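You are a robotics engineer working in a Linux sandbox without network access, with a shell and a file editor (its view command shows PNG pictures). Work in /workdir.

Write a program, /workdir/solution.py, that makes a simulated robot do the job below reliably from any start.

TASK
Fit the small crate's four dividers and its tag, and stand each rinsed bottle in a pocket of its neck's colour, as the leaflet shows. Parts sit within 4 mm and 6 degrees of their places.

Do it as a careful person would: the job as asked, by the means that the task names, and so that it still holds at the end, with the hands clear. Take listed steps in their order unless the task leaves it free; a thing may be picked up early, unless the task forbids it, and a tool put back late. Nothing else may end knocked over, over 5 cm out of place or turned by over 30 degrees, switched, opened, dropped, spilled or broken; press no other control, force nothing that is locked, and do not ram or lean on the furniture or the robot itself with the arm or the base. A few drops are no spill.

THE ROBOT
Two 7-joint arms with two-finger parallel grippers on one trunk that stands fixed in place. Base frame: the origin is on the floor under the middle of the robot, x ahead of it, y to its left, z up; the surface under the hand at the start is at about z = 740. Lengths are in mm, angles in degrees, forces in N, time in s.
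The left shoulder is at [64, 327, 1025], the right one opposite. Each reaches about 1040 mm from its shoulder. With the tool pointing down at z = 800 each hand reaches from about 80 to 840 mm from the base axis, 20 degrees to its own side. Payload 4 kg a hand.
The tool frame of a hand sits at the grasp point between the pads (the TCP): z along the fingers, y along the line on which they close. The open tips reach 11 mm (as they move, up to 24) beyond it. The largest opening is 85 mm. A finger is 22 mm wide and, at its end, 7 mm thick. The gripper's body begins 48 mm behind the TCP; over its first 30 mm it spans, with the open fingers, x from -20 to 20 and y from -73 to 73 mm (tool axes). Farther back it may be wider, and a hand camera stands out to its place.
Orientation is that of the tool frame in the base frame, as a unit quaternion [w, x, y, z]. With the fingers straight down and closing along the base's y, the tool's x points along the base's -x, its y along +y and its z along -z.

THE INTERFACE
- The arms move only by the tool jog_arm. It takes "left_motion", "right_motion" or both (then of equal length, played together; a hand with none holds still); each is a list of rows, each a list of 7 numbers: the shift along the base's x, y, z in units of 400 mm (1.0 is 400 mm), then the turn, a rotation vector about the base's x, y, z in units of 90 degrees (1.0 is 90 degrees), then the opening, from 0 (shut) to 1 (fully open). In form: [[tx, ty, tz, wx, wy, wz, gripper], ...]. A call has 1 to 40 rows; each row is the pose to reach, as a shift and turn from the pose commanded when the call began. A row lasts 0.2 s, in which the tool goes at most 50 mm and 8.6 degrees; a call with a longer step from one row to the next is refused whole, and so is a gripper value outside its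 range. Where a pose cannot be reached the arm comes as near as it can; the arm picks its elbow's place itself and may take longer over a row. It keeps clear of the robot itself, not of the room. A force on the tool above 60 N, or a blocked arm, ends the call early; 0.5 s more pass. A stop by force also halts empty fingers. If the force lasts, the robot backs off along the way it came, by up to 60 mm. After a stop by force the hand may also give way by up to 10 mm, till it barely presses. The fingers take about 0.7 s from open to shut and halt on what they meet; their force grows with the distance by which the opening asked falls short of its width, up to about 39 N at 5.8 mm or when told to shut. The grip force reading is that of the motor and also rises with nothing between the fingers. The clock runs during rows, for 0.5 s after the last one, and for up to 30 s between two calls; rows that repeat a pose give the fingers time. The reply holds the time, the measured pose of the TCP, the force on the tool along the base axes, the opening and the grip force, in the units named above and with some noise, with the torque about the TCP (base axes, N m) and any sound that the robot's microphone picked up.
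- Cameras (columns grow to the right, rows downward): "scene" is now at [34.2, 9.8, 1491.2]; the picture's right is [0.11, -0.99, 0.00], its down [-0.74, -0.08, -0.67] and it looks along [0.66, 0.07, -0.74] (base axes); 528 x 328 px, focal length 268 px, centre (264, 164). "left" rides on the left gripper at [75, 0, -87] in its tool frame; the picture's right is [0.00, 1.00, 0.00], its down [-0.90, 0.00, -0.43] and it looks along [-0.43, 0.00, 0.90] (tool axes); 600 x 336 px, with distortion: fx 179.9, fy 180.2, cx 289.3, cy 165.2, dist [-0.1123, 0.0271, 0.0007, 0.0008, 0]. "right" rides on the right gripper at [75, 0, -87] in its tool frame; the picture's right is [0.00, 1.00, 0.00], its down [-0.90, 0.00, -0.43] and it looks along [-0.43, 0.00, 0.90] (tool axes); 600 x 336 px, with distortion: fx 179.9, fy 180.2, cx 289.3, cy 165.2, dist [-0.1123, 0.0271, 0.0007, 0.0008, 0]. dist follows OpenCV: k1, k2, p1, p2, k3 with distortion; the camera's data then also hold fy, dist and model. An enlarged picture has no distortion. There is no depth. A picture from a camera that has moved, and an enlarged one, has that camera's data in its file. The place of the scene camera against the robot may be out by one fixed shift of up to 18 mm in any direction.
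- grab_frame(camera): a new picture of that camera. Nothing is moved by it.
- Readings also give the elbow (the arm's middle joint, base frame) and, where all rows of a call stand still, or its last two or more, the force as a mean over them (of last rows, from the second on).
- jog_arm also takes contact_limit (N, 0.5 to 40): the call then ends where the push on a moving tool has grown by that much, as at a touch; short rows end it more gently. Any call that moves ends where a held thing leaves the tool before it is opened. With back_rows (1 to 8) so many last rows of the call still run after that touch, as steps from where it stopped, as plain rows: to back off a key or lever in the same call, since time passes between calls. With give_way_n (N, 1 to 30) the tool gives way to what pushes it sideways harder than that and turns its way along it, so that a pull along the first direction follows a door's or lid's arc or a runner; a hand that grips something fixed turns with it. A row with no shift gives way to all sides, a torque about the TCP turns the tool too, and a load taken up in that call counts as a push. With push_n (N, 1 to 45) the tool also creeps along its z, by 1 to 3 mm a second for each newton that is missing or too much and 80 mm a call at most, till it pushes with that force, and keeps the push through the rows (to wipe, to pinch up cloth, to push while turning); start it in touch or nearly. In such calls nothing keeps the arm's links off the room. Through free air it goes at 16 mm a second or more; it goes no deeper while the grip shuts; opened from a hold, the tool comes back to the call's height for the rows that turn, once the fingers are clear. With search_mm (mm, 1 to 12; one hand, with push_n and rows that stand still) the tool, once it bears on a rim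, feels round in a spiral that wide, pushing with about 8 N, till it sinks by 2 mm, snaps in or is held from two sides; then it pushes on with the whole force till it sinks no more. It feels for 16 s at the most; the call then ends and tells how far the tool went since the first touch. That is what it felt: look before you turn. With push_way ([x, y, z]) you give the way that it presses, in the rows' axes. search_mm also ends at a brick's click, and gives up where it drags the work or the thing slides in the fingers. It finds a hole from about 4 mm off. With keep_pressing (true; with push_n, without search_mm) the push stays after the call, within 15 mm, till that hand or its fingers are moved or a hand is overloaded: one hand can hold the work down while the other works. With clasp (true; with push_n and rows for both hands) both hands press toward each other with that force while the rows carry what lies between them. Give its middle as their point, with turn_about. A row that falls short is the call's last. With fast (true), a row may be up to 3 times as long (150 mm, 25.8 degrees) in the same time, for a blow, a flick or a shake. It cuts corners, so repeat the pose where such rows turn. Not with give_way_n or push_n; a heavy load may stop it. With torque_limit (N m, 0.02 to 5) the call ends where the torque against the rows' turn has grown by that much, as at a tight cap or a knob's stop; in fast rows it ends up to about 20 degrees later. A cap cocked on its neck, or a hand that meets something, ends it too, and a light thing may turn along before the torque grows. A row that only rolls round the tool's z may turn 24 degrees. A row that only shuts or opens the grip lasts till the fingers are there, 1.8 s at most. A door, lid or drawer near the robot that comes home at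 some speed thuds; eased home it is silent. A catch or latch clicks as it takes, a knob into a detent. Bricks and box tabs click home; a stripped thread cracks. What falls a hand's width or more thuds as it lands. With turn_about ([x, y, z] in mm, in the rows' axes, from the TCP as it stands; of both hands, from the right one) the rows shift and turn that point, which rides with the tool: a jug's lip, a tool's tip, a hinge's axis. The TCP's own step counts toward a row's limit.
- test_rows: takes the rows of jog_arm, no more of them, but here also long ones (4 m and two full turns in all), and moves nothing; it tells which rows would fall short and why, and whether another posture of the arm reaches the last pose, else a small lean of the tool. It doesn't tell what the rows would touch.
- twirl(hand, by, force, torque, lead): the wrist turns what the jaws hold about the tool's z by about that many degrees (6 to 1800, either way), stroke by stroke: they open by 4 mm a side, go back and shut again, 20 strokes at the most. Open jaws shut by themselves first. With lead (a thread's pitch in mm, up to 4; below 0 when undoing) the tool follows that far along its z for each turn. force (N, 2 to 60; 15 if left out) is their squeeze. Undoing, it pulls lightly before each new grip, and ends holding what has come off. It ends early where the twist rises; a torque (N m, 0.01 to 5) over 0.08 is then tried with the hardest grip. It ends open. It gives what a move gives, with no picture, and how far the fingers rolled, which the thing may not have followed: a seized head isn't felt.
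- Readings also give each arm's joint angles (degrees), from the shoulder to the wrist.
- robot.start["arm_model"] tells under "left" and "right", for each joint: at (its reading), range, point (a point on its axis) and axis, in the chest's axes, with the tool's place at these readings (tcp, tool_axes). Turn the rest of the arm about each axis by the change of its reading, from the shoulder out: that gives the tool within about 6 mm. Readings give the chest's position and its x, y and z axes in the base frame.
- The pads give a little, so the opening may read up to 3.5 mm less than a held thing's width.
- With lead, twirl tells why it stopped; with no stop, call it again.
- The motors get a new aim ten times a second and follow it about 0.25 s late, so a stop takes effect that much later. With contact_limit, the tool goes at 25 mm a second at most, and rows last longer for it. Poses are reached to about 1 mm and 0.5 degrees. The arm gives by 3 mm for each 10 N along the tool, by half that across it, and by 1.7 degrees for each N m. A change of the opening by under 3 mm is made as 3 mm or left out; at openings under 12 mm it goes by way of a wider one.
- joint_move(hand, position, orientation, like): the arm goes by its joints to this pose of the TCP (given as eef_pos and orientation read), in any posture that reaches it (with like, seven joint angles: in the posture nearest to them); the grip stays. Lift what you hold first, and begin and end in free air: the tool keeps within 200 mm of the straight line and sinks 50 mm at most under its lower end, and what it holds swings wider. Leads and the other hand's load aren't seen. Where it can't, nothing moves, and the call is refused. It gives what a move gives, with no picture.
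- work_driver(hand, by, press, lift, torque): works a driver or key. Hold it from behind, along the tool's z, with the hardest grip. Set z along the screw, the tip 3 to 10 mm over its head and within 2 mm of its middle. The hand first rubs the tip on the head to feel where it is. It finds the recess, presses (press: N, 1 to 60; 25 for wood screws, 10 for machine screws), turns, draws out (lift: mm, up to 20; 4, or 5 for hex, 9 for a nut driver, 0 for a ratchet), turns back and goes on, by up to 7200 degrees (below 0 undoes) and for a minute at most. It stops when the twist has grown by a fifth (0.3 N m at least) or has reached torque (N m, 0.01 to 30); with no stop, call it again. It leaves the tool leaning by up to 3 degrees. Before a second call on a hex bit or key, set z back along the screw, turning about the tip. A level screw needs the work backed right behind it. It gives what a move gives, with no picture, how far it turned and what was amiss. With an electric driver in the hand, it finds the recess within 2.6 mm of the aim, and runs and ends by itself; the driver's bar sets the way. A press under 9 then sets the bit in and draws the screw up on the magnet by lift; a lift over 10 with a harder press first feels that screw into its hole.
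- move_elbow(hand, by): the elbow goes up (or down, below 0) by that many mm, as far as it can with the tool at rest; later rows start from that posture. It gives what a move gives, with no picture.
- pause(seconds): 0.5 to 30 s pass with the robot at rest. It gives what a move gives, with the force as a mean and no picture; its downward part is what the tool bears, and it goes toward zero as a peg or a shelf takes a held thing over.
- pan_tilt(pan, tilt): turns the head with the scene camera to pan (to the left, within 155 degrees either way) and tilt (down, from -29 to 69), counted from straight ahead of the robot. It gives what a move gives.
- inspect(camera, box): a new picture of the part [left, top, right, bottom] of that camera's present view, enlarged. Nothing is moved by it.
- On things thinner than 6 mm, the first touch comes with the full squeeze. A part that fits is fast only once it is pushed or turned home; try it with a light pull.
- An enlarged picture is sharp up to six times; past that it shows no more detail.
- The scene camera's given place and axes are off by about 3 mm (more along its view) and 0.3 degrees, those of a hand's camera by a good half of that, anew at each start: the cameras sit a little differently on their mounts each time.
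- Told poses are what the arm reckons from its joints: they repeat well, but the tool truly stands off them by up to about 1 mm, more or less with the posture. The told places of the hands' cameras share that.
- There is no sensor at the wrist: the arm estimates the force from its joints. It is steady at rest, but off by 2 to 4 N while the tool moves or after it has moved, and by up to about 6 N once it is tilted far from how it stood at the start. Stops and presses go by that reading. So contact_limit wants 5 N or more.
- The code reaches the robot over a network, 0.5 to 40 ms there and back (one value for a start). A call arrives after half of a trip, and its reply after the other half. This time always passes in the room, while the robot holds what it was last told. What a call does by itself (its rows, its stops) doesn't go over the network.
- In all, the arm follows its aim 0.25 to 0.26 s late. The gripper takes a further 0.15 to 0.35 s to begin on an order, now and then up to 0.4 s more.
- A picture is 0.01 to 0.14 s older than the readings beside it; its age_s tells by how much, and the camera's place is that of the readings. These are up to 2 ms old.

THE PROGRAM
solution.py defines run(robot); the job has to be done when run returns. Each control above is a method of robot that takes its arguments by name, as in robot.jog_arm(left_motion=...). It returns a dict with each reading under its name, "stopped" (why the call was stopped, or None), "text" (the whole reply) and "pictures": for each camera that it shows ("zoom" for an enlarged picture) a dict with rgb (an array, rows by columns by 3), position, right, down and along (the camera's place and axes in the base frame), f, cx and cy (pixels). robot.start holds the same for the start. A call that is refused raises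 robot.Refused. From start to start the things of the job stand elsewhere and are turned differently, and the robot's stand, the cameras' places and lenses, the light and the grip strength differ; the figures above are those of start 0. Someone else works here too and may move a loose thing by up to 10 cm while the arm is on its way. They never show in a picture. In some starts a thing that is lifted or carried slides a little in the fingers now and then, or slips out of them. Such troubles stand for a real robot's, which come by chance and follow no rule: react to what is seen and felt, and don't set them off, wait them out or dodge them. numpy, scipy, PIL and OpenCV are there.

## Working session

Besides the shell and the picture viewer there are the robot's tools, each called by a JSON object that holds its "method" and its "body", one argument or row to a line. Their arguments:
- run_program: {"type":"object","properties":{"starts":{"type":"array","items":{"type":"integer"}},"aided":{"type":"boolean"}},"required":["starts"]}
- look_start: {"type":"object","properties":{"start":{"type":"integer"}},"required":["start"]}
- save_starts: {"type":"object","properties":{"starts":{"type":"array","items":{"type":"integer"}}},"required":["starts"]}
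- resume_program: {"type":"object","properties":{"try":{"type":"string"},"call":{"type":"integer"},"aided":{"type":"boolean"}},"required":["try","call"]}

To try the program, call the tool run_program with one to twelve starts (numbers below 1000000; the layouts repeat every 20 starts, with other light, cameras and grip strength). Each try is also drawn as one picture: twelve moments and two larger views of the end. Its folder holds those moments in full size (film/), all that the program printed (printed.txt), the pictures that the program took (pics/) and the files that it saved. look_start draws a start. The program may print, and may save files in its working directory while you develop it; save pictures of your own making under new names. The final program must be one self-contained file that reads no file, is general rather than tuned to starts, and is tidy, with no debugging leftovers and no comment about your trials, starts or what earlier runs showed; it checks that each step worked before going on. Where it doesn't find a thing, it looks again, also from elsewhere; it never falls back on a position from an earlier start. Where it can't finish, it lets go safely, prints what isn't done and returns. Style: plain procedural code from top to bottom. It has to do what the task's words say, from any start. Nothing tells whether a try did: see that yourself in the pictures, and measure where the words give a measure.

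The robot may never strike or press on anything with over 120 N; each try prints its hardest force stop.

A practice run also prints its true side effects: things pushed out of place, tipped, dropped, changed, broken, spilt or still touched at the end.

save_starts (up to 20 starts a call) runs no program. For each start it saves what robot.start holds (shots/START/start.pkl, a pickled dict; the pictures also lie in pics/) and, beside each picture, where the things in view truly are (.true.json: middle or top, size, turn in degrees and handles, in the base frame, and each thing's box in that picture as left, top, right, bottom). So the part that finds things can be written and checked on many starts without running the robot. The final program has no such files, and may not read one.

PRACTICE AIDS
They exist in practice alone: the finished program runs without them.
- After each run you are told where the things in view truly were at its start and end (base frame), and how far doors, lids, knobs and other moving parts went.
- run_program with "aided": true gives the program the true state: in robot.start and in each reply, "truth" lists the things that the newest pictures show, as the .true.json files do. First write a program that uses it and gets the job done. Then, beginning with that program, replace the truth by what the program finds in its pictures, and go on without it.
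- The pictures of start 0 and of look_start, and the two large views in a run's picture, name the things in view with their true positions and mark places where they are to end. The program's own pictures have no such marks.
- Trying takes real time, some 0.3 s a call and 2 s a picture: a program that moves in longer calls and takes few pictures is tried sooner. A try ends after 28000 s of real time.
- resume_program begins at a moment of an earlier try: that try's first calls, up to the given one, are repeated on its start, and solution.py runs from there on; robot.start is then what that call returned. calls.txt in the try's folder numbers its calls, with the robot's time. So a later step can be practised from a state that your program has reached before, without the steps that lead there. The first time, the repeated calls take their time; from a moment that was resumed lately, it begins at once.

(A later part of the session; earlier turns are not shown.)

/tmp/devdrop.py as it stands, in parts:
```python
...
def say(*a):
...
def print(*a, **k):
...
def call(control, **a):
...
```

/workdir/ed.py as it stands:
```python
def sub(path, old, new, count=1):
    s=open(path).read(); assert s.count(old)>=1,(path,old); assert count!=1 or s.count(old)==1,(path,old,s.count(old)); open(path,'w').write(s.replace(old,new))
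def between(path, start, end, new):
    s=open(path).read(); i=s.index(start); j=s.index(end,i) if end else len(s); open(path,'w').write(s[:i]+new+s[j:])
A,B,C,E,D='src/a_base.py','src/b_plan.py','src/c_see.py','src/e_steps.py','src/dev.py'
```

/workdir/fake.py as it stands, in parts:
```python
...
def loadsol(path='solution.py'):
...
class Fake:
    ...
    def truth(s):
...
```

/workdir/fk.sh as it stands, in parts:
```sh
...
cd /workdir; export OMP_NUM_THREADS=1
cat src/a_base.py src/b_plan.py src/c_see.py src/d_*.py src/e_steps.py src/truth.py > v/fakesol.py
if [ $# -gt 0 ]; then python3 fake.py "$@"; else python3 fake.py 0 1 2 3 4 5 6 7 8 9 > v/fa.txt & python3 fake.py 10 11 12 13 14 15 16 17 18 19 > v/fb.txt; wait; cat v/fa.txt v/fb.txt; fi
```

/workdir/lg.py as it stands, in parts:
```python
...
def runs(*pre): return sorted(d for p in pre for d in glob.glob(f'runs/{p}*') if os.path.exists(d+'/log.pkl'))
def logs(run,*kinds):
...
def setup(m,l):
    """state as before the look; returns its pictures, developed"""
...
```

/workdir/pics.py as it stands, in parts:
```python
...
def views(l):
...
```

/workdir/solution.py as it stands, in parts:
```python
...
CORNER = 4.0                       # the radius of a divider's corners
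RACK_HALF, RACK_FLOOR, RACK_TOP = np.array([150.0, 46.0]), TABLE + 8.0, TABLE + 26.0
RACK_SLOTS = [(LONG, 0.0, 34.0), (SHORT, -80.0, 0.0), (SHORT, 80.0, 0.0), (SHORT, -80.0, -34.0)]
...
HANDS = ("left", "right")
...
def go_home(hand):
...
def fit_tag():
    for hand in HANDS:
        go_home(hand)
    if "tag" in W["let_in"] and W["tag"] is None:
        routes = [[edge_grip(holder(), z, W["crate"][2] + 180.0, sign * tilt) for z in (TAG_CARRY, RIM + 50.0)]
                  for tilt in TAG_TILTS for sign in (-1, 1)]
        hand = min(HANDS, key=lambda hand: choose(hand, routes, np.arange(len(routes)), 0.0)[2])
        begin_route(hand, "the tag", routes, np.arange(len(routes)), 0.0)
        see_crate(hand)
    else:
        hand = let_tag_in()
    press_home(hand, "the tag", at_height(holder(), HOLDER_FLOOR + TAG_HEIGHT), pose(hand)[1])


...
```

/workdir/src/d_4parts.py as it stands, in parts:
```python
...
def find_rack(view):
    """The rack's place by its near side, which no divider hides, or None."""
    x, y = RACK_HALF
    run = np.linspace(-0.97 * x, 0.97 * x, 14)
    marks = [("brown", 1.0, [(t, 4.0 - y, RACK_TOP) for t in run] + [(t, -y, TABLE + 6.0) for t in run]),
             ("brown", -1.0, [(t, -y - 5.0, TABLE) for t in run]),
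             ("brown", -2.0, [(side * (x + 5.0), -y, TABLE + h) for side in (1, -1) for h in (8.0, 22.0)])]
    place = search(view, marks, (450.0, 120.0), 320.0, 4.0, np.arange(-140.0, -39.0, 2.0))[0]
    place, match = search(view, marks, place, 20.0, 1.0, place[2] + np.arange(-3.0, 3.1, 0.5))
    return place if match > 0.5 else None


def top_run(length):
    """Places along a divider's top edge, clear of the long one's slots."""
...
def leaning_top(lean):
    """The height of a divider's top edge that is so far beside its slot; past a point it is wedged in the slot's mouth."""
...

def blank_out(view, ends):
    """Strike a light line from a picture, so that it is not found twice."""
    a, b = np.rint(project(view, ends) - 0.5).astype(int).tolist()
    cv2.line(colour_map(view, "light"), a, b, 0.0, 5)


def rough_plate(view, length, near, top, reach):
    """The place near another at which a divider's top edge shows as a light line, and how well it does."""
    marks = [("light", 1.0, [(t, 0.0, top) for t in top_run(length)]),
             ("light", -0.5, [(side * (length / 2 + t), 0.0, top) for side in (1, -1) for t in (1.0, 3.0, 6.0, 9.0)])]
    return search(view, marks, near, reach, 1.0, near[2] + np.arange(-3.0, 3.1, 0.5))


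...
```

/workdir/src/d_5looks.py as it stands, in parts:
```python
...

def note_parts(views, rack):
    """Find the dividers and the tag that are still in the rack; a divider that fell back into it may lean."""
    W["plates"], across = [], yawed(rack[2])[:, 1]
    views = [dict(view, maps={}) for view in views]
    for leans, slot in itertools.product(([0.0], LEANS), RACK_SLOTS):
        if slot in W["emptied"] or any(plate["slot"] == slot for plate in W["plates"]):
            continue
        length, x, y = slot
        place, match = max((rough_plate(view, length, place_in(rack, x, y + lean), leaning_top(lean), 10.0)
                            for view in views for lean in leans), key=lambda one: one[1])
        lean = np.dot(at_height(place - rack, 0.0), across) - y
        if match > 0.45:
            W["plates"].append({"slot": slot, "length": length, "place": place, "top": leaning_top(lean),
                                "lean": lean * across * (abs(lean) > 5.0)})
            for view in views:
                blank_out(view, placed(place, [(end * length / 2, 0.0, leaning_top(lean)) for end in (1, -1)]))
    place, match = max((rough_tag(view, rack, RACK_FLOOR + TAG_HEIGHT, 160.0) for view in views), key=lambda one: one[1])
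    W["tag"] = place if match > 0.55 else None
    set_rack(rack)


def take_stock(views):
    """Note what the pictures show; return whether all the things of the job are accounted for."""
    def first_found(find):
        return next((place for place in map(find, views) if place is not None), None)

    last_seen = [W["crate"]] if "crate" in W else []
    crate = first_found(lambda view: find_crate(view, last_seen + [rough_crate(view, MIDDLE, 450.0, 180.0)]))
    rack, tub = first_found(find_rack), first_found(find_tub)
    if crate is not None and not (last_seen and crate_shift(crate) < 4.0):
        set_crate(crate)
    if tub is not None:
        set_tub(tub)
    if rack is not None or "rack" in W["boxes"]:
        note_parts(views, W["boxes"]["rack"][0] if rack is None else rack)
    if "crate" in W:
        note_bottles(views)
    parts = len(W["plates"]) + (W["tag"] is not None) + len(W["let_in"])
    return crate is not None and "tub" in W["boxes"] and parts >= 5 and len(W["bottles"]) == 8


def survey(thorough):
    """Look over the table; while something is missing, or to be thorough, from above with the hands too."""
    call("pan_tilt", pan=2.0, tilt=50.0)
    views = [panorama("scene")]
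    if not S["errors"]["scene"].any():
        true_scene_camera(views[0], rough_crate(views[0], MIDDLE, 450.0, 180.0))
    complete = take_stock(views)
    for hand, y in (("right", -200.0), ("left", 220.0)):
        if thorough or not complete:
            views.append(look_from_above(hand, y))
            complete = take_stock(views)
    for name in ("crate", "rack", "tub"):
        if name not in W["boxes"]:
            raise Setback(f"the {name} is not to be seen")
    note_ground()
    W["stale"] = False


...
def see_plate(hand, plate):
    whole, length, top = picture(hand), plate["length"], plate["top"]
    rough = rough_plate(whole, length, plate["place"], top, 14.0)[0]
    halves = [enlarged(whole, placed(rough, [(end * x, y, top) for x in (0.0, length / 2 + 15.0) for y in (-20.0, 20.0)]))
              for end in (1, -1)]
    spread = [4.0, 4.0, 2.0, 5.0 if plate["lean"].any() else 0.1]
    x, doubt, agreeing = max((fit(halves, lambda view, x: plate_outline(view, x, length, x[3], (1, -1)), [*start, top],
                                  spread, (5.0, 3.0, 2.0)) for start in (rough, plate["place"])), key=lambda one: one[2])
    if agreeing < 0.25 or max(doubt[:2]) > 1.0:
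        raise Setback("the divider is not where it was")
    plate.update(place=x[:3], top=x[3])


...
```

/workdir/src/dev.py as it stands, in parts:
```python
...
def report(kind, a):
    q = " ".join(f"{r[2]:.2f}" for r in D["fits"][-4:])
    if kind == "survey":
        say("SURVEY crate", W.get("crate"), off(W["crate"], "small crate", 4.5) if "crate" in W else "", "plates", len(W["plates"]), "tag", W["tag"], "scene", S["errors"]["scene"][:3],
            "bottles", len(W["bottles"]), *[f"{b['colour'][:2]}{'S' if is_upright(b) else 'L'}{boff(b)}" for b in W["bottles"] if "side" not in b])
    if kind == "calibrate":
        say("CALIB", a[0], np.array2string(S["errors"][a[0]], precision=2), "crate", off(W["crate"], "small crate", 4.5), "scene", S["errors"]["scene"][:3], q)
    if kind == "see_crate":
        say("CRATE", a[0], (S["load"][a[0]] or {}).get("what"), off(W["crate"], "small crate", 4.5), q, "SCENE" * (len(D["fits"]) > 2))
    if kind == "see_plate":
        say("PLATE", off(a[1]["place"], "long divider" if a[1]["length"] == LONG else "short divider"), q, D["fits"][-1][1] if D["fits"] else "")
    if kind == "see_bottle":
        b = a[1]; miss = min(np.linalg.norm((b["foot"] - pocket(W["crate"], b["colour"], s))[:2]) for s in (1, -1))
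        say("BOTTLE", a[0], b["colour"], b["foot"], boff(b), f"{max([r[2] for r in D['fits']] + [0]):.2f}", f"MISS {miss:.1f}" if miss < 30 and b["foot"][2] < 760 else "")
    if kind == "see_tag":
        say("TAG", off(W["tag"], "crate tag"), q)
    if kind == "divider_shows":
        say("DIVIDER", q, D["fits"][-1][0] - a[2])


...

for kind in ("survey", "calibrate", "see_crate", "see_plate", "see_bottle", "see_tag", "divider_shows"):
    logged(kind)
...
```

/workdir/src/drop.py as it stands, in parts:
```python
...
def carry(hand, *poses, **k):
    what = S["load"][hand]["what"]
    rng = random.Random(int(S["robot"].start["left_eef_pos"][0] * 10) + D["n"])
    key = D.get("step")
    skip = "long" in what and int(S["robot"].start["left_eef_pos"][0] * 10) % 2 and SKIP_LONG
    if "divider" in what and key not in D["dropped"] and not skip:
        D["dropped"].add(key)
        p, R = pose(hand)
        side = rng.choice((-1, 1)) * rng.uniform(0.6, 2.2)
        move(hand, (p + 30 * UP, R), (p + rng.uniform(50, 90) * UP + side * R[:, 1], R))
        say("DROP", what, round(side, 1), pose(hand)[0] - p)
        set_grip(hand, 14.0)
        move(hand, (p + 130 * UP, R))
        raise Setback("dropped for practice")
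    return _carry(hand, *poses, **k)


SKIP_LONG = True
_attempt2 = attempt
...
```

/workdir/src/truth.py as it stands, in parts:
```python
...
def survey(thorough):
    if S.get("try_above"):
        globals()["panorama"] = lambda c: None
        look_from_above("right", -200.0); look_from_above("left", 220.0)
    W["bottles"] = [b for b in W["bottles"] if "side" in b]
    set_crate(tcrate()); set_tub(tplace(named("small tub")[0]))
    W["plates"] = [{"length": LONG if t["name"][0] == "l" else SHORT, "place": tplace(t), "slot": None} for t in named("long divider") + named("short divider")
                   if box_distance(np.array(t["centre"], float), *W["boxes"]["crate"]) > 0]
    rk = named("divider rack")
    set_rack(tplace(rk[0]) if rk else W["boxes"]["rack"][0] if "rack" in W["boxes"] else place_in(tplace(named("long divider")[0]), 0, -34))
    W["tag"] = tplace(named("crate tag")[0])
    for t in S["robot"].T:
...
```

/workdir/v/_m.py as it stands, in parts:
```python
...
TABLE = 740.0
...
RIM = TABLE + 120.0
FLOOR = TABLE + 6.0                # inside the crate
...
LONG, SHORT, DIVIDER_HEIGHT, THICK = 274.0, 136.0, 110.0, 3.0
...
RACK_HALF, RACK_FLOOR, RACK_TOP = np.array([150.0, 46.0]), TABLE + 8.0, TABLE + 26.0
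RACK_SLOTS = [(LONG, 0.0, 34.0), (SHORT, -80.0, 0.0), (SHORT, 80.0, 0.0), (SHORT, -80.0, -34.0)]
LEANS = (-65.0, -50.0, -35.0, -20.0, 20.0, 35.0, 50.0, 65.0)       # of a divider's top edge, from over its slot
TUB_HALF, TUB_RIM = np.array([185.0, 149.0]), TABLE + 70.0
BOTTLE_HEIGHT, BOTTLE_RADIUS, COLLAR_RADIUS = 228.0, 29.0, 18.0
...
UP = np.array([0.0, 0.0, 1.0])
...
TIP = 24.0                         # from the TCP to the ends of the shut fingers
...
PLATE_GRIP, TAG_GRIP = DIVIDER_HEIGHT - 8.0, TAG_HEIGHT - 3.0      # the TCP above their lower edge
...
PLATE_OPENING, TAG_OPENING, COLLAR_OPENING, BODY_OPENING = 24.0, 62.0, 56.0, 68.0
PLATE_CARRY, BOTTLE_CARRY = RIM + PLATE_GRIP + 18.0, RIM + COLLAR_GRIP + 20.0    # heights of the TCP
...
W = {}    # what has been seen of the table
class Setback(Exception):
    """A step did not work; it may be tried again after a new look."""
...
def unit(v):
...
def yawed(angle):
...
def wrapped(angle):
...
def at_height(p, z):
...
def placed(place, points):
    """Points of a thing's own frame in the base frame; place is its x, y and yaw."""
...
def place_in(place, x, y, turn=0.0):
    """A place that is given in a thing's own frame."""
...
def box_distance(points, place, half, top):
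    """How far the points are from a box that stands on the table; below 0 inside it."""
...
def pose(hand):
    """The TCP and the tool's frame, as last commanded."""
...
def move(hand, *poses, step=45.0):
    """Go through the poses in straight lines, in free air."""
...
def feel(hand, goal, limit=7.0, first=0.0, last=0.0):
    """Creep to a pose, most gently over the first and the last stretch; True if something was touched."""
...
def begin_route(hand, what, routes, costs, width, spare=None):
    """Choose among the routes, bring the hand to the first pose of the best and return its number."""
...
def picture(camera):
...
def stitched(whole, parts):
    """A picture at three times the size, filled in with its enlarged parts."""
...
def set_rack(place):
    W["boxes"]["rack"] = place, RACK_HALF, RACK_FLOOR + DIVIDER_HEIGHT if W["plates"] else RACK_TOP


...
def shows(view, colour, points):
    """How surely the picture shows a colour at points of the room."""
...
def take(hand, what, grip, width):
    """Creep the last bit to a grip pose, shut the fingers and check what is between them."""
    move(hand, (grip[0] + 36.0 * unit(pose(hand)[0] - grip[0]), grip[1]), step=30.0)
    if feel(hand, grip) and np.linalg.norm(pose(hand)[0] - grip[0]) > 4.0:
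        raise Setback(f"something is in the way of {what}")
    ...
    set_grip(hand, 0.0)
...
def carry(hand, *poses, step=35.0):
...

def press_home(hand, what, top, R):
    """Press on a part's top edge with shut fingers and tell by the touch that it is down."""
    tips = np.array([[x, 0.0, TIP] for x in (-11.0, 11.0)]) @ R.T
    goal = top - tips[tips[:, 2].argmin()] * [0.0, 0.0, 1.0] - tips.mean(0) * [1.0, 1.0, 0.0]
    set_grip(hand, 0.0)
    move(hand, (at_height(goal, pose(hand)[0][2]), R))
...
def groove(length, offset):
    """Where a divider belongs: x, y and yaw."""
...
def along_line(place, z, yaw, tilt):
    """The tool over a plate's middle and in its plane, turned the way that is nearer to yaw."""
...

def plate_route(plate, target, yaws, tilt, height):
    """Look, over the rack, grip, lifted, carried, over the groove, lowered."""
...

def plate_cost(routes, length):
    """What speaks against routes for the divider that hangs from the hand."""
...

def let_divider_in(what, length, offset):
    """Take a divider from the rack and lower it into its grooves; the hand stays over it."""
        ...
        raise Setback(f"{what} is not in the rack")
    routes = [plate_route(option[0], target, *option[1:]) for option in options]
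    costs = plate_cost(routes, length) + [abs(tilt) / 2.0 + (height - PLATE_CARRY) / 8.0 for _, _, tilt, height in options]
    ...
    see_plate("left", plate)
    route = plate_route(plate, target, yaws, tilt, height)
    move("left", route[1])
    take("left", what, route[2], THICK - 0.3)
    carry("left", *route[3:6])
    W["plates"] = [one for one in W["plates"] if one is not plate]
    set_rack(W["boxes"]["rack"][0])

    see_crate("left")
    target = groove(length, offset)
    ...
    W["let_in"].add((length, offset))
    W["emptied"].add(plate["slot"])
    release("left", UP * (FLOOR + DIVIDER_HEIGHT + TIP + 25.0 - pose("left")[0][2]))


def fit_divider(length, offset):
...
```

View /workdir/v/a.png

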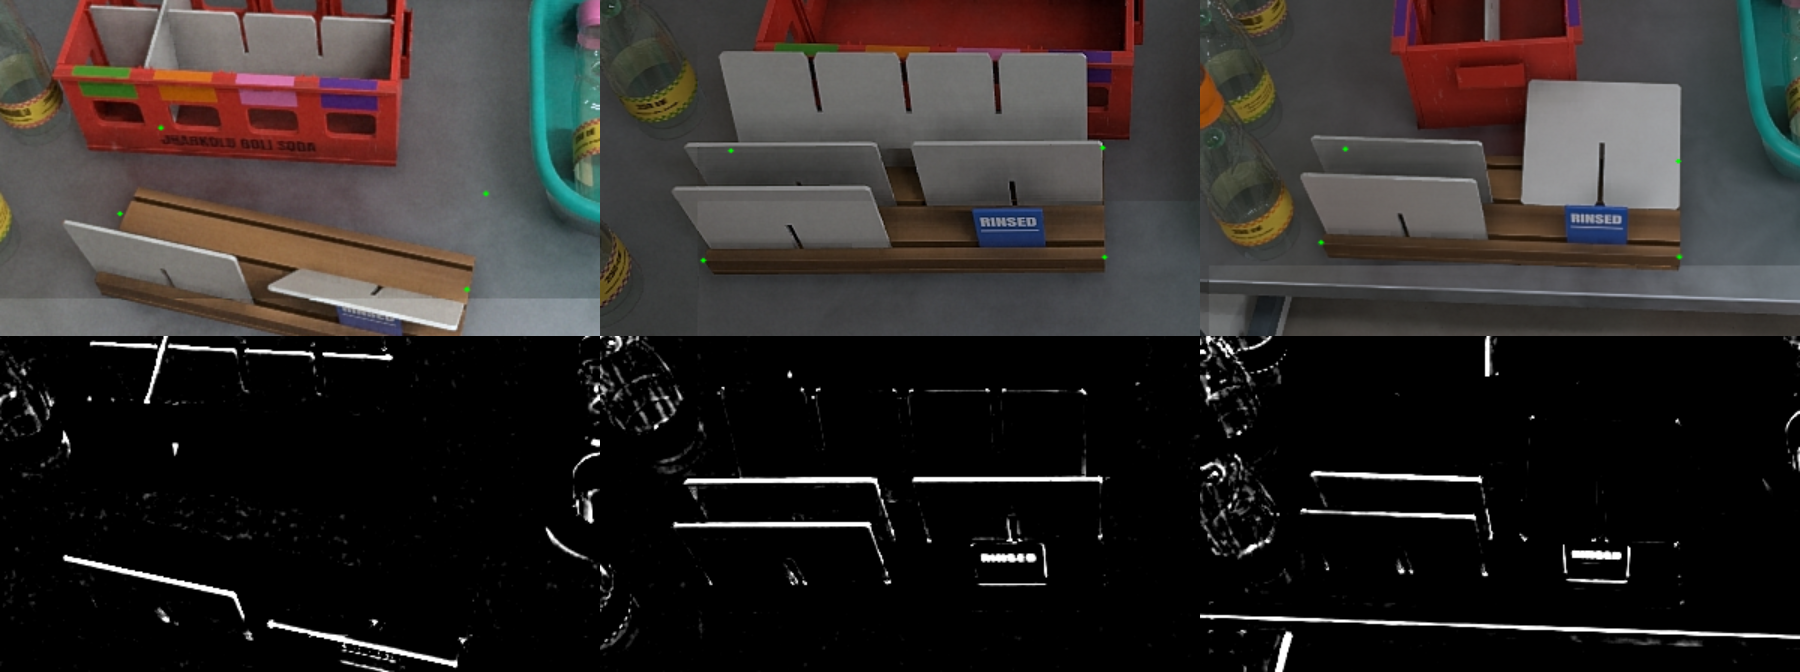

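```bash
cd /workdir && export OMP_NUM_THREADS=1 && python3 - <<'E'
from ed import *
L='src/d_5looks.py'; P='src/d_4parts.py'
between(L,"def note_parts(views, rack):","    place, match = max((rough_tag",'''def slot_lean(slot, place):
    """The way from over a slot of the rack across to a divider's top edge."""
    rack = W["boxes"]["rack"][0]
    across = yawed(rack[2])[:, 1]
    return (np.dot(at_height(place - rack, 0.0), across) - slot[2]) * across


def find_plate(view, slot, leans):
    """The divider of a slot, with its top edge about one of these distances aside, or None."""
    length, x, y = slot
    place, match = max((rough_plate(view, length, place_in(W["boxes"]["rack"][0], x, y + lean), leaning_top(lean), 12.0)
                        for lean in leans), key=lambda one: one[1])
    lean = np.linalg.norm(slot_lean(slot, place))
    return {"slot": slot, "length": length, "place": place, "top": leaning_top(lean), "leans": lean > 5.5} if match > 0.45 else None


def note_parts(views, rack):
    """Find the dividers and the tag that still stand in the rack."""
    set_rack(rack)
    W["plates"] = list(filter(None, (find_plate(views[0], slot, [0.0]) for slot in RACK_SLOTS if slot not in W["emptied"])))
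''')
sub(L,'''    W["tag"] = place if match > 0.55 else None
    set_rack(rack)
''','''    W["tag"] = place if match > 0.55 else None
''')
sub(L,'''    parts = len(W["plates"]) + (W["tag"] is not None) + len(W["let_in"])
    return crate is not None and "tub" in W["boxes"] and parts >= 5 and len(W["bottles"]) == 8''',
'''    return crate is not None and "tub" in W["boxes"] and (W["tag"] is not None or "tag" in W["let_in"]) and len(W["bottles"]) == 8''')
sub(L,'5.0 if plate["lean"].any() else 0.1]','5.0 if plate["leans"] else 0.1]')
between(P,"def blank_out(","def rough_plate(","")
sub(P,'''("brown", -1.0, [(t, -y - 5.0, TABLE) for t in run]),''','''("brown", -1.0, [(t, -y - 2.0, TABLE) for t in run]),
             ("brown", -0.5, [(t, -y - ahead, TABLE) for t in run for ahead in (15.0, 35.0)]),''')
sub(A,"LEANS = (-65.0, -50.0, -35.0, -20.0, 20.0, 35.0, 50.0, 65.0)       # of a divider's top edge, from over its slot\n","")
sub(C,'RACK_FLOOR + DIVIDER_HEIGHT if W["plates"] else RACK_TOP','RACK_TOP if W["emptied"] == set(RACK_SLOTS) else RACK_FLOOR + DIVIDER_HEIGHT')
sub(E,'''    move(hand, (grip[0] + 36.0 * unit(pose(hand)[0] - grip[0]), grip[1]), step=30.0)
''','''    back = pose(hand)[0] - grip[0]
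    move(hand, (grip[0] + back * 36.0 / max(36.0, np.linalg.norm(back)), grip[1]), step=30.0)
''')
sub(E,'''def press_home(hand, what, top, R):
    """Press on a part's top edge with shut fingers and tell by the touch that it is down."""
    tips = np.array([[x, 0.0, TIP] for x in (-11.0, 11.0)]) @ R.T
    goal = top - tips[tips[:, 2].argmin()] * [0.0, 0.0, 1.0] - tips.mean(0) * [1.0, 1.0, 0.0]
''','''def tips_below(R):
    """How far the lowest corner of the shut fingers is below the TCP."""
    return 11.0 * abs(R[2, 0]) - TIP * R[2, 2]


def press_home(hand, what, top, R):
    """Press on a part's top edge with shut fingers and tell by the touch that it is down."""
    goal = top + tips_below(R) * UP - at_height(TIP * R[:, 2], 0.0)
''')
between(E,"def plate_route(plate, target","def plate_cost",'''def plate_look(place, length, yaw):
    p, R = along_line(place, RACK_FLOOR + DIVIDER_HEIGHT + 155.0, yaw, 0.0)
    return p - (0.0 if length == LONG else 45.0) * R[:, 0], R


def plate_route(plate, target, yaws, tilt, height):
    """Look, over the rack, grip, lifted, carried, over the groove, lowered."""
    lowest = FLOOR + PLATE_GRIP if plate["length"] == LONG else FLOOR + DIVIDER_HEIGHT + TIP + 6.0
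    return ([plate_look(plate["place"], plate["length"], yaws[0])]
            + [along_line(plate["place"], z, yaws[0], tilt)
               for z in (RACK_FLOOR + PLATE_GRIP + 60.0, RACK_FLOOR + PLATE_GRIP, height)]
            + [along_line(target, z, yaws[1], tilt) for z in (height, PLATE_CARRY, lowest)])


''')
between(E,"def let_divider_in(what","    routes = [plate_route(option[0]",'''def seek_divider(what, slot):
    """Look from straight above for a divider that does not show in its slot: it may lean, and hide the rack on that side."""
    length, x, y = slot
    foot = place_in(W["boxes"]["rack"][0], x, y)
    begin_route("left", "the rack", [[plate_look(foot, length, foot[2] + turn)] for turn in (0.0, 180.0)], [0, 0], PLATE_OPENING)
    view = picture("left")
    side = min((1, -1), key=lambda side: shows(view, "brown", placed(foot, [(t, 8.0 * side, RACK_TOP) for t in top_run(length)])).sum())
    plate = find_plate(view, slot, side * np.arange(0.0, 65.0, 15.0))
    if plate is None:
        raise Setback(f"{what} is not in the rack")
    W["stale"] = True
    return plate


def sweep_upright(what, plate, p, R):
    """Set the open fingers over a leaning divider's top edge and bring it back over its slot.

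    They stay above the crate's rim and the other dividers while the edge is close to one.
    """
    lean = slot_lean(plate["slot"], plate["place"])
    edge = at_height(plate["place"], plate["top"])
    gaps = [box_distance(edge, one["place"], (one["length"] / 2, 0.0), RIM) for one in W["plates"] if one is not plate]
    tips = RIM if min(gaps + [box_distance(edge, *W["boxes"]["crate"])]) < 25.0 else plate["top"] - 10.0
    out, foot, z = unit(lean), p - lean, tips + tips_below(R) - 1.0
    start = max(np.linalg.norm(lean) - 6.0, 0.0)
    move("left", (at_height(foot + start * out, z + 30.0), R))
    for aside, height in ((start, z), (min(start, 7.0), z), (min(start, 7.0), p[2])):
        goal = at_height(foot + aside * out, height)
        if feel("left", (goal, R), limit=10.0, last=80.0) and np.linalg.norm(pose("left")[0] - goal) > 4.0:
            raise Setback(f"{what} does not come upright")
    plate["place"] = plate["place"] - lean


def let_divider_in(what, length, offset):
    """Take a divider from the rack and lower it into its grooves; the hand stays over it."""
    target = groove(length, offset)
    plates = [plate for plate in W["plates"] if plate["length"] == length]
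    missing = {slot for slot in RACK_SLOTS if slot[0] == length} - W["emptied"] - {plate["slot"] for plate in plates}
    options = [(plate, (plate["place"][2] + first, target[2] + second), tilt, height)
               for plate in ([seek_divider(what, min(missing))] if missing else plates)
               for first in (0.0, 180.0) for second in (0.0, 180.0)
               for tilt in PLATE_TILTS for height in (PLATE_CARRY, PLATE_CARRY + 112.0)
               if abs(wrapped(plate["place"][2] + first - target[2] - second)) < 150.0]
''')
sub(E,'''    route = plate_route(plate, target, yaws, tilt, height)
    move("left", route[1])
    take("left", what, route[2], THICK - 0.3)
    carry("left", *route[3:6])
    W["plates"] = [one for one in W["plates"] if one is not plate]
    set_rack(W["boxes"]["rack"][0])
''','''    route = plate_route(plate, target, yaws, tilt, height)
    move("left", route[1])
    if plate["leans"]:
        sweep_upright(what, plate, *route[2])
        route = plate_route(plate, target, yaws, tilt, height)
    take("left", what, route[2], THICK - 0.3)
    carry("left", *route[3:6])
''')
sub(E,'''    W["emptied"].add(plate["slot"])
''','''    W["emptied"].add(plate["slot"])
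    W["plates"] = [one for one in W["plates"] if one is not plate]
    set_rack(W["boxes"]["rack"][0])
''')
sub(D,'''for kind in ("survey",''','''for kind in ("seek_divider", "survey",''')
sub(D,'''    if kind == "see_bottle":''','''    if kind == "see_plate" and a[1]["leans"]:
        say("LEAN", a[1]["slot"], slot_lean(a[1]["slot"], a[1]["place"]), "top", round(a[1]["top"], 1))
    if kind == "see_bottle":''')
E
cat > t_l.py <<'E'
from lg import *
import sys,time
m=loadsol(); E=[]
for run in runs(*sys.argv[1:]):
    for l in logs(run,'survey'):
        if 'crate' not in l['world']: continue
        vs=setup(m,l); m.W.setdefault('emptied',set())
        if len(vs)<10: continue
        v=m.stitched(vs[0],vs[1:10]); rack=m.find_rack(v)
        if rack is None: print(run[-3:],'no rack'); continue
        m.note_parts([v],rack); out=[]
        for p in m.W['plates']:
            lean=m.slot_lean(p['slot'],p['place'])@m.yawed(rack[2])[:,1]
            out.append(f"{m.RACK_SLOTS.index(p['slot'])}:{lean:.0f}")
        d=(rack-l['world']['boxes']['rack'][0])
        print(f"{run[-3:]}/{l['n']} in{len(m.W['let_in'])} d{np.hypot(*d[:2]):.0f}",*out,end=' | ')
E
python3 t_l.py 016 015 014
```

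```text
121/32 in0 d7 0:-1 1:-2 2:-1 3:-1 | 123/58 in0 d2 0:-0 1:1 2:-0 3:0 | 123/114 in0 d0 0:-0 1:1 2:-0 3:0 | 123/170 in0 d0 0:-0 1:1 2:-0 3:0 | 123/226 in0 d0 0:-0 1:1 2:-0 3:0 | 123/282 in0 d0 0:-0 1:1 2:-0 3:0 | 123/338 in0 d2 0:-0 1:1 2:-0 3:0 | 123/394 in0 d0 0:-0 1:1 2:-0 3:0 | 123/450 in0 d0 0:-0 1:1 2:-0 3:0 | 123/506 in0 d1 0:-0 1:0 2:-0 3:0 | 123/562 in0 d1 0:-0 1:1 2:-0 3:0 | 126/32 in0 d7 0:-3 1:-2 2:-2 3:-2 | 126/188 in4 d2 | 127/31 in0 d10 0:-3 1:-4 2:-3 3:-3 | 127/255 in4 d1 | 128/32 in0 d4 0:-2 1:-2 2:-1 3:-2 | 129/45 in0 d5 0:-2 1:-1 2:-1 3:-1 | 129/154 in2 d1 1:-1 3:0 | 129/187 in2 d1 1:-1 3:0 | 129/235 in2 d1 1:-1 3:0 | 129/283 in2 d1 1:-1 3:0 | 130/101 in1 d2 1:-3 2:-3 3:-3 | 130/163 in2 d0 1:-3 3:-3 | 130/196 in2 d0 1:-3 3:-3 | 130/244 in2 d0 1:-3 3:-3 | 130/292 in2 d0 1:-3 3:-3 | 131/45 in0 d5 0:-2 1:-2 2:-2 3:-2 | 131/154 in2 d1 1:-2 3:-2 | 131/187 in2 d0 1:-2 3:-2 | 131/235 in2 d2 1:-2 3:-2 | 131/283 in2 d1 1:-1 3:-1 | 133/32 in0 d8 0:-2 1:-2 2:-2 3:-2 | 133/476 in4 d2 | 134/33 in0 d12 0:-1 1:-1 2:-0 3:-1 | 142/32 in0 d11 0:-2 1:-2 2:-1 3:-2 | 142/316 in4 d4 | 143/32 in0 d6 0:-0 1:-1 2:0 3:-0 | 145/32 in0 d11 0:-1 1:-1 2:-1 3:-1 | 149/32 in0 d8 0:-2 1:-2 2:-2 3:-2 | 149/615 in5 d1 | 149/640 in5 d2 | 149/694 in5 d2 | 149/747 in5 d2 | 150/32 in0 d10 0:-2 1:-1 2:-2 3:-1 | 151/34 in0 d6 0:-2 1:-1 2:-2 3:-1 | 151/583 in5 d1 | 156/32 in0 d9 0:-1 1:-1 2:-2 3:-1 | 156/61 in0 d1 0:-2 1:-1 2:-2 3:-1 | 157/31 in0 d11 0:-2 1:-2 2:-2 3:-2 | 158/32 in0 d6 0:-1 1:-1 2:-1 3:-1 | 159/32 in0 d10 0:-1 1:-0 2:-0 3:-0 | 159/99 in1 d1 1:0 2:-1 3:-0 | 161/31 in0 d5 0:-1 1:-1 2:-0 3:-1 | 161/79 in0 d1 0:-1 1:-1 2:-0 3:-1 | 161/137 in1 d1 1:-1 3:-1 | 161/222 in2 d1 | 162/32 in0 d5 0:-3 1:-3 2:-3 3:-3 | 162/92 in1 d1 1:-3 3:-3 | 162/177 in2 d1 3:-12 | 164/31 in0 d5 0:-1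 1:-1 2:-1 3:0 | 164/61 in0 d1 1:1 2:-0 3:1 | 166/31 in0 d8 0:-2 1:-1 2:-1 3:-1 | 166/61 in0 d1 0:-11 1:-2 2:-1 3:-1 | 166/119 in1 d1 1:-11 3:7 | 170/32 in0 d6 0:-1 1:0 2:-1 3:0 | 170/90 in1 d1 1:-1 3:-1 | 170/176 in2 d1 3:8 | 170/246 in3 d4 | 179/31 in0 d10 0:-2 1:-3 2:-2 3:-2 | 179/90 in1 d0 1:-3 3:-2 | 179/175 in2 d0 3:-11 | 179/243 in3 d8 | 
```

```bash
cd /workdir && python3 - <<'E'
from ed import *
L='src/d_5looks.py'
sub(A,"np.array([150.0, 46.0])","np.array([150.0, 44.5])")
sub(L,'''    call("pan_tilt", pan=2.0, tilt=50.0)
''','''    for hand in HANDS:
        go_home(hand)
    call("pan_tilt", pan=2.0, tilt=50.0)
''')
sub('src/drop.py',"rng.uniform(0.6, 2.2)","rng.uniform(1.4, 2.4)")
sub('src/drop.py',"rng.uniform(50, 90)","rng.uniform(34, 60)")
sub('src/drop.py',"SKIP_LONG = True","SKIP_LONG = False")
sub('src/truth.py','"slot": None}','"slot": None, "leans": False}')
E
cat > mkdrop.sh <<'E'
cat src/dev.py src/drop.py > /tmp/devdrop.py && ./build.sh /tmp/devdrop.py && sed -i 's/for tries in range(5):/for tries in range(3):/' solution.py
E
sh mkdrop.sh && python3 -m pyflakes solution.py 2>/dev/null | head
```

```text
(no output)
```

{"method": "run_program", "body": {
  "starts": [164,162,166,179,173,177],
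  "aided": true
}}

```text
start 164: the program ran to its end; ended at 131 s after 129 calls; force stops 0; side effects: none; picture: runs/017_start164/film.png
truly, at the start (base frame, mm): small crate middle [528.0, 128.0, 800.0], turned -90.0 degrees; long divider middle [411.0, 159.0, 803.0], turned -88.0 degrees; short divider middle [373.0, 237.0, 803.0], turned -88.0 degrees; short divider middle [380.0, 77.0, 803.0], turned -88.0 degrees; short divider middle [339.0, 236.0, 803.0], turned -88.0 degrees; crate tag middle [346.0, 76.0, 785.0], turned -88.0 degrees; green-necked bottle middle [458.0, -219.0, 772.0], turned 91.0 degrees; green-necked bottle middle [465.0, 379.0, 854.0], turned -164.0 degrees; orange-necked bottle middle [461.0, -371.0, 772.0], turned -89.0 degrees; orange-necked bottle middle [648.0, 339.0, 854.0], turned -2.0 degrees; pink-necked bottle middle [465.0, -143.0, 772.0], turned 91.0 degrees; pink-necked bottle middle [598.0, 467.0, 854.0], turned 132.0 degrees; purple-necked bottle middle [468.0, -295.0, 772.0], turned 91.0 degrees; purple-necked bottle middle [307.0, 382.0, 854.0], turned -97.0 degrees; small tub middle [463.0, -257.0, 775.0], turned -89.0 degrees; leaflet middle [771.0, -183.0, 873.0], turned -92.0 degrees
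truly, at the end (base frame, mm): small crate middle [529.0, 128.0, 800.0], turned -90.0 degrees; long divider middle [427.0, 159.0, 818.0], turned -89.0 degrees; short divider middle [373.0, 237.0, 803.0], turned -88.0 degrees; short divider middle [380.0, 77.0, 803.0], turned -88.0 degrees; short divider middle [339.0, 236.0, 803.0], turned -88.0 degrees; crate tag middle [346.0, 76.0, 785.0], turned -88.0 degrees; green-necked bottle middle [458.0, -219.0, 772.0], turned 91.0 degrees; green-necked bottle middle [465.0, 379.0, 854.0], turned -164.0 degrees; orange-necked bottle middle [461.0, -371.0, 772.0], turned -89.0 degrees; orange-necked bottle middle [648.0, 339.0, 854.0], turned -2.0 degrees; pink-necked bottle middle [465.0, -143.0, 772.0], turned 91.0 degrees; pink-necked bottle middle [598.0, 467.0, 854.0], turned 132.0 degrees; purple-necked bottle middle [468.0, -295.0, 772.0], turned 91.0 degrees; purple-necked bottle middle [307.0, 382.0, 854.0], turned -97.0 degrees
Setback with the long divider: dropped for practice
Setback with the long divider: the long divider is not in the rack
Setback with the long divider: the long divider is not in the rack
Not done: the long divider, short divider 1, short divider 2, short divider 3, green bottle 1, green bottle 2, orange bottle 1, orange bottle 2, pink bottle 1, pink bottle 2, purple bottle 1, purple bottle 2, the tag

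start 162: the program ran to its end; ended at 450 s after 407 calls; force stops 0; side effects: none; picture: runs/017_start162/film.png
truly, at the start (base frame, mm): small crate middle [595.0, 151.0, 800.0], turned -92.0 degrees; long divider middle [430.0, 95.0, 803.0], turned -101.0 degrees; short divider middle [412.0, 180.0, 803.0], turned -101.0 degrees; short divider middle [381.0, 23.0, 803.0], turned -101.0 degrees; short divider middle [378.0, 186.0, 803.0], turned -101.0 degrees; crate tag middle [347.0, 29.0, 785.0], turned -101.0 degrees; green-necked bottle middle [564.0, -252.0, 772.0], turned 87.0 degrees; green-necked bottle middle [424.0, 366.0, 854.0], turned 123.0 degrees; orange-necked bottle middle [558.0, -403.0, 772.0], turned -93.0 degrees; orange-necked bottle middle [590.0, 477.0, 854.0], turned -168.0 degrees; pink-necked bottle middle [576.0, -176.0, 772.0], turned 87.0 degrees; pink-necked bottle middle [553.0, 354.0, 854.0], turned -106.0 degrees; purple-necked bottle middle [569.0, -328.0, 772.0], turned 87.0 degrees; purple-necked bottle middle [459.0, 470.0, 854.0], turned -68.0 degrees; divider rack middle [396.0, 101.0, 753.0], turned -101.0 degrees; small tub middle [567.0, -290.0, 775.0], turned -93.0 degrees
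truly, at the end (base frame, mm): small crate middle [595.0, 151.0, 800.0], turned -92.0 degrees; long divider middle [595.0, 155.0, 801.0], turned -92.0 degrees; short divider middle [595.0, 155.0, 801.0], turned -2.0 degrees; short divider middle [597.0, 224.0, 801.0], turned 178.0 degrees; short divider middle [462.0, 166.0, 765.0], turned -99.0 degrees; crate tag middle [348.0, 29.0, 785.0], turned -101.0 degrees; green-necked bottle middle [564.0, -252.0, 772.0], turned 87.0 degrees; green-necked bottle middle [424.0, 366.0, 854.0], turned 123.0 degrees; orange-necked bottle middle [558.0, -403.0, 772.0], turned -93.0 degrees; orange-necked bottle middle [590.0, 477.0, 854.0], turned -168.0 degrees; pink-necked bottle middle [576.0, -176.0, 772.0], turned 87.0 degrees; pink-necked bottle middle [553.0, 354.0, 854.0], turned -106.0 degrees; purple-necked bottle middle [569.0, -328.0, 772.0], turned 87.0 degrees; purple-necked bottle middle [459.0, 470.0, 854.0], turned -68.0 degrees
Setback with the long divider: dropped for practice
Setback with short divider 1: dropped for practice
Setback with short divider 2: something is in the way of a short divider
Setback with short divider 2: dropped for practice
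Setback with short divider 3: dropped for practice
Setback with short divider 3: a short divider is not in the rack
Setback with short divider 3: a short divider is not in the rack
Not done: short divider 3, green bottle 1, green bottle 2, orange bottle 1, orange bottle 2, pink bottle 1, pink bottle 2, purple bottle 1, purple bottle 2, the tag

start 166: the program ran to its end; ended at 128 s after 129 calls; force stops 0; side effects: none; picture: runs/017_start166/film.png
truly, at the start (base frame, mm): small crate middle [547.0, 58.0, 800.0], turned -87.0 degrees; long divider middle [420.0, 77.0, 803.0], turned -92.0 degrees; short divider middle [389.0, 158.0, 803.0], turned -92.0 degrees; short divider middle [384.0, -2.0, 803.0], turned -92.0 degrees; short divider middle [355.0, 159.0, 803.0], turned -92.0 degrees; crate tag middle [350.0, -1.0, 785.0], turned -92.0 degrees; green-necked bottle middle [500.0, -277.0, 772.0], turned 87.0 degrees; green-necked bottle middle [780.0, 279.0, 854.0], turned -21.0 degrees; orange-necked bottle middle [492.0, -429.0, 772.0], turned -93.0 degrees; orange-necked bottle middle [463.0, 424.0, 854.0], turned 42.0 degrees; pink-necked bottle middle [512.0, -201.0, 772.0], turned 87.0 degrees; pink-necked bottle middle [463.0, 316.0, 854.0], turned -39.0 degrees; purple-necked bottle middle [504.0, -353.0, 772.0], turned 87.0 degrees; purple-necked bottle middle [593.0, 297.0, 854.0], turned -77.0 degrees; small tub middle [502.0, -315.0, 775.0], turned -93.0 degrees; divider rack middle [386.0, 78.0, 753.0], turned -92.0 degrees
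truly, at the end (base frame, mm): small crate middle [547.0, 58.0, 800.0], turned -87.0 degrees; long divider middle [438.0, 76.0, 817.0], turned -90.0 degrees; short divider middle [389.0, 158.0, 803.0], turned -92.0 degrees; short divider middle [384.0, -2.0, 803.0], turned -92.0 degrees; short divider middle [355.0, 159.0, 803.0], turned -92.0 degrees; crate tag middle [350.0, -1.0, 785.0], turned -92.0 degrees; green-necked bottle middle [500.0, -277.0, 772.0], turned 87.0 degrees; green-necked bottle middle [780.0, 279.0, 854.0], turned -21.0 degrees; orange-necked bottle middle [492.0, -429.0, 772.0], turned -93.0 degrees; orange-necked bottle middle [463.0, 424.0, 854.0], turned 42.0 degrees; pink-necked bottle middle [512.0, -201.0, 772.0], turned 87.0 degrees; pink-necked bottle middle [463.0, 316.0, 854.0], turned -39.0 degrees; purple-necked bottle middle [504.0, -353.0, 772.0], turned 87.0 degrees; purple-necked bottle middle [593.0, 297.0, 854.0], turned -77.0 degrees
Setback with the long divider: dropped for practice
Setback with the long divider: the long divider is not in the rack
Setback with the long divider: the long divider is not in the rack
Not done: the long divider, short divider 1, short divider 2, short divider 3, green bottle 1, green bottle 2, orange bottle 1, orange bottle 2, pink bottle 1, pink bottle 2, purple bottle 1, purple bottle 2, the tag

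start 179: the program ran to its end; ended at 203 s after 193 calls; force stops 0; side effects: none; picture: runs/017_start179/film.png
truly, at the start (base frame, mm): small crate middle [617.0, 112.0, 800.0], turned -90.0 degrees; long divider middle [481.0, 108.0, 803.0], turned -97.0 degrees; short divider middle [457.0, 192.0, 803.0], turned -97.0 degrees; short divider middle [438.0, 33.0, 803.0], turned -97.0 degrees; short divider middle [423.0, 196.0, 803.0], turned -97.0 degrees; crate tag middle [404.0, 37.0, 785.0], turned -97.0 degrees; green-necked bottle middle [608.0, -249.0, 772.0], turned 90.0 degrees; green-necked bottle middle [661.0, 328.0, 854.0], turned 139.0 degrees; orange-necked bottle middle [608.0, -401.0, 772.0], turned -90.0 degrees; orange-necked bottle middle [484.0, 361.0, 854.0], turned 1.0 degrees; pink-necked bottle middle [616.0, -173.0, 772.0], turned 90.0 degrees; pink-necked bottle middle [648.0, 518.0, 854.0], turned -166.0 degrees; purple-necked bottle middle [616.0, -325.0, 772.0], turned 90.0 degrees; purple-necked bottle middle [496.0, 477.0, 854.0], turned 163.0 degrees; divider rack middle [447.0, 112.0, 753.0], turned -97.0 degrees; small tub middle [612.0, -287.0, 775.0], turned -90.0 degrees
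truly, at the end (base frame, mm): small crate middle [618.0, 112.0, 800.0], turned -90.0 degrees; long divider middle [618.0, 116.0, 801.0], turned -90.0 degrees; short divider middle [453.0, 193.0, 803.0], turned -97.0 degrees; short divider middle [485.0, 27.0, 789.0], turned -97.0 degrees; short divider middle [423.0, 196.0, 803.0], turned -97.0 degrees; crate tag middle [404.0, 37.0, 785.0], turned -97.0 degrees; green-necked bottle middle [608.0, -249.0, 772.0], turned 90.0 degrees; green-necked bottle middle [661.0, 328.0, 854.0], turned 139.0 degrees; orange-necked bottle middle [608.0, -401.0, 772.0], turned -90.0 degrees; orange-necked bottle middle [484.0, 361.0, 854.0], turned 1.0 degrees; pink-necked bottle middle [616.0, -173.0, 772.0], turned 90.0 degrees; pink-necked bottle middle [648.0, 518.0, 854.0], turned -166.0 degrees; purple-necked bottle middle [616.0, -325.0, 772.0], turned 90.0 degrees; purple-necked bottle middle [496.0, 477.0, 854.0], turned 163.0 degrees
Setback with the long divider: dropped for practice
Setback with short divider 1: dropped for practice
Setback with short divider 1: a short divider is not in the rack
Setback with short divider 1: a short divider is not in the rack
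Not done: short divider 1, short divider 2, short divider 3, green bottle 1, green bottle 2, orange bottle 1, orange bottle 2, pink bottle 1, pink bottle 2, purple bottle 1, purple bottle 2, the tag

start 173: the program ran to its end; ended at 408 s after 326 calls; force stops 0; side effects: none; picture: runs/017_start173/film.png
truly, at the start (base frame, mm): small crate middle [669.0, 218.0, 800.0], turned 3.0 degrees; long divider middle [466.0, 208.0, 803.0], turned -91.0 degrees; short divider middle [434.0, 289.0, 803.0], turned -91.0 degrees; short divider middle [430.0, 129.0, 803.0], turned -91.0 degrees; short divider middle [400.0, 290.0, 803.0], turned -91.0 degrees; crate tag middle [396.0, 130.0, 785.0], turned -91.0 degrees; green-necked bottle middle [585.0, -169.0, 772.0], turned 83.0 degrees; green-necked bottle middle [543.0, 394.0, 854.0], turned -116.0 degrees; orange-necked bottle middle [565.0, -320.0, 772.0], turned -97.0 degrees; orange-necked bottle middle [431.0, 416.0, 854.0], turned 96.0 degrees; pink-necked bottle middle [602.0, -95.0, 772.0], turned 83.0 degrees; pink-necked bottle middle [762.0, 445.0, 854.0], turned 26.0 degrees; purple-necked bottle middle [583.0, -246.0, 772.0], turned 83.0 degrees; purple-necked bottle middle [467.0, 497.0, 854.0], turned -81.0 degrees; divider rack middle [432.0, 209.0, 753.0], turned -91.0 degrees; small tub middle [584.0, -207.0, 775.0], turned -97.0 degrees
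truly, at the end (base frame, mm): small crate middle [666.0, 223.0, 800.0], turned 78.0 degrees; long divider middle [665.0, 219.0, 801.0], turned -102.0 degrees; short divider middle [680.0, 286.0, 801.0], turned -12.0 degrees; short divider middle [651.0, 151.0, 801.0], turned -12.0 degrees; short divider middle [665.0, 218.0, 801.0], turned -12.0 degrees; crate tag middle [395.0, 130.0, 785.0], turned -91.0 degrees; green-necked bottle middle [585.0, -169.0, 772.0], turned 83.0 degrees; green-necked bottle middle [543.0, 394.0, 854.0], turned -116.0 degrees; orange-necked bottle middle [565.0, -320.0, 772.0], turned -97.0 degrees; orange-necked bottle middle [431.0, 416.0, 854.0], turned 96.0 degrees; pink-necked bottle middle [602.0, -95.0, 772.0], turned 83.0 degrees; pink-necked bottle middle [762.0, 445.0, 854.0], turned 26.0 degrees; purple-necked bottle middle [583.0, -246.0, 772.0], turned 83.0 degrees; purple-necked bottle middle [467.0, 497.0, 854.0], turned -81.0 degrees
Setback with the long divider: dropped for practice
Setback with short divider 1: dropped for practice
Setback with short divider 2: dropped for practice
Setback with short divider 3: dropped for practice
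Not done: green bottle 1, green bottle 2, orange bottle 1, orange bottle 2, pink bottle 1, pink bottle 2, purple bottle 1, purple bottle 2, the tag

start 177: the program ran to its end; ended at 148 s after 149 calls; force stops 0; side effects: none; picture: runs/017_start177/film.png
truly, at the start (base frame, mm): small crate middle [559.0, 43.0, 800.0], turned -100.0 degrees; long divider middle [397.0, 69.0, 803.0], turned -89.0 degrees; short divider middle [362.0, 149.0, 803.0], turned -89.0 degrees; short divider middle [364.0, -11.0, 803.0], turned -89.0 degrees; short divider middle [328.0, 148.0, 803.0], turned -89.0 degrees; crate tag middle [330.0, -12.0, 785.0], turned -89.0 degrees; green-necked bottle middle [444.0, -292.0, 772.0], turned 86.0 degrees; green-necked bottle middle [489.0, 282.0, 854.0], turned -117.0 degrees; orange-necked bottle middle [434.0, -443.0, 772.0], turned -94.0 degrees; orange-necked bottle middle [335.0, 304.0, 854.0], turned 41.0 degrees; pink-necked bottle middle [457.0, -216.0, 772.0], turned 86.0 degrees; pink-necked bottle middle [480.0, 434.0, 854.0], turned -2.0 degrees; purple-necked bottle middle [447.0, -368.0, 772.0], turned 86.0 degrees; purple-necked bottle middle [330.0, 397.0, 854.0], turned 96.0 degrees; small tub middle [446.0, -330.0, 775.0], turned -94.0 degrees; divider rack middle [363.0, 69.0, 753.0], turned -89.0 degrees
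truly, at the end (base frame, mm): small crate middle [559.0, 43.0, 800.0], turned -100.0 degrees; long divider middle [401.0, 70.0, 803.0], turned -89.0 degrees; short divider middle [357.0, 148.0, 803.0], turned -89.0 degrees; short divider middle [360.0, -12.0, 803.0], turned -89.0 degrees; short divider middle [328.0, 148.0, 803.0], turned -89.0 degrees; crate tag middle [330.0, -12.0, 785.0], turned -89.0 degrees; green-necked bottle middle [444.0, -292.0, 772.0], turned 86.0 degrees; green-necked bottle middle [489.0, 282.0, 854.0], turned -117.0 degrees; orange-necked bottle middle [434.0, -443.0, 772.0], turned -94.0 degrees; orange-necked bottle middle [335.0, 304.0, 854.0], turned 41.0 degrees; pink-necked bottle middle [457.0, -216.0, 772.0], turned 86.0 degrees; pink-necked bottle middle [480.0, 434.0, 854.0], turned -2.0 degrees; purple-necked bottle middle [447.0, -368.0, 772.0], turned 86.0 degrees; purple-necked bottle middle [330.0, 397.0, 854.0], turned 96.0 degrees
Setback with the long divider: dropped for practice
Setback with the long divider: the divider is not where it was
Setback with the long divider: the long divider does not come upright
Not done: the long divider, short divider 1, short divider 2, short divider 3, green bottle 1, green bottle 2, orange bottle 1, orange bottle 2, pink bottle 1, pink bottle 2, purple bottle 1, purple bottle 2, the tag
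```

```bash
cd /workdir && for d in runs/017*; do echo == $d; grep -E "^(DROP|LEAN|NEW .*divider |Setback.*(not|way|between|left)|Trace)" $d/log.txt | cut -c1-110; done
```

```text
== runs/017_start162
DROP the long divider -1.8 [ 1.8 -0.4 40.5]
NEW long divider [413.0, 98.0, 813.0] -101.0 19  call 65
LEAN (274.0, 0.0, 34.0) [-35.3   6.9  -0. ] top 864.5
LEAN (136.0, 80.0, 0.0) [-10.1   2.   -0. ] top 857.7
DROP a short divider 2.0 [-1.9  0.4 57.1]
LEAN (136.0, 80.0, 0.0) [ 7.4 -1.4  0. ] top 857.8
Setback with short divider 2: something is in the way of a short divider
LEAN (136.0, -80.0, 0.0) [-10.    1.9  -0. ] top 854.7
DROP a short divider -1.9 [ 1.9 -0.4 41.9]
NEW short divider [394.0, 183.0, 813.0] -101.0 20  call 233
LEAN (136.0, -80.0, 0.0) [-37.8   7.4  -0. ] top 861.6
LEAN (136.0, -80.0, -34.0) [-10.1   2.   -0. ] top 854.9
DROP a short divider -2.2 [ 2.2 -0.4 39.1]
NEW short divider [462.0, 166.0, 765.0] -99.0 114  call 342
Setback with short divider 3: a short divider is not in the rack
Setback with short divider 3: a short divider is not in the rack
== runs/017_start164
DROP the long divider 1.9 [-1.9 -0.1 39. ]
NEW long divider [427.0, 159.0, 818.0] -89.0 21  call 64
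Setback with the long divider: the long divider is not in the rack
Setback with the long divider: the long divider is not in the rack
== runs/017_start166
DROP the long divider 1.7 [-1.7  0.  40.1]
NEW long divider [438.0, 76.0, 817.0] -90.0 22  call 64
Setback with the long divider: the long divider is not in the rack
Setback with the long divider: the long divider is not in the rack
== runs/017_start173
DROP the long divider 1.5 [ 1.5 -0.  49.4]
NEW long divider [448.0, 209.0, 813.0] -91.0 20  call 82
LEAN (274.0, 0.0, 34.0) [-35.9   0.9  -0. ] top 862.8
LEAN (136.0, 80.0, 0.0) [-7.4  0.2 -0. ] top 857.4
DROP a short divider -1.6 [ 1.6 -0.  39.6]
LEAN (136.0, 80.0, 0.0) [-8.1  0.2 -0. ] top 857.7
LEAN (136.0, -80.0, 0.0) [-8.4  0.2 -0. ] top 857.3
DROP a short divider 1.7 [-1.7  0.1 40.5]
DROP a short divider -1.6 [ 1.6 -0.  45.4]
== runs/017_start177
DROP the long divider -2.1 [ 2.1  0.  46.8]
NEW long divider [380.0, 69.0, 813.0] -89.0 19  call 65
LEAN (274.0, 0.0, 34.0) [-41.9  -1.1  -0. ] top 862.9
Setback with the long divider: the divider is not where it was
LEAN (274.0, 0.0, 34.0) [-35.9  -0.9  -0. ] top 864.1
Setback with the long divider: the long divider does not come upright
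== runs/017_start179
DROP the long divider -1.6 [ 1.6 -0.2 42.9]
LEAN (274.0, 0.0, 34.0) [ 8.8 -1.1  0. ] top 856.6
LEAN (136.0, 80.0, 0.0) [-8.9  1.1 -0. ] top 858.0
DROP a short divider 2.1 [-2.1  0.2 52.1]
NEW short divider [485.0, 27.0, 789.0] -97.0 64  call 128
Setback with short divider 1: a short divider is not in the rack
Setback with short divider 1: a short divider is not in the rack
```

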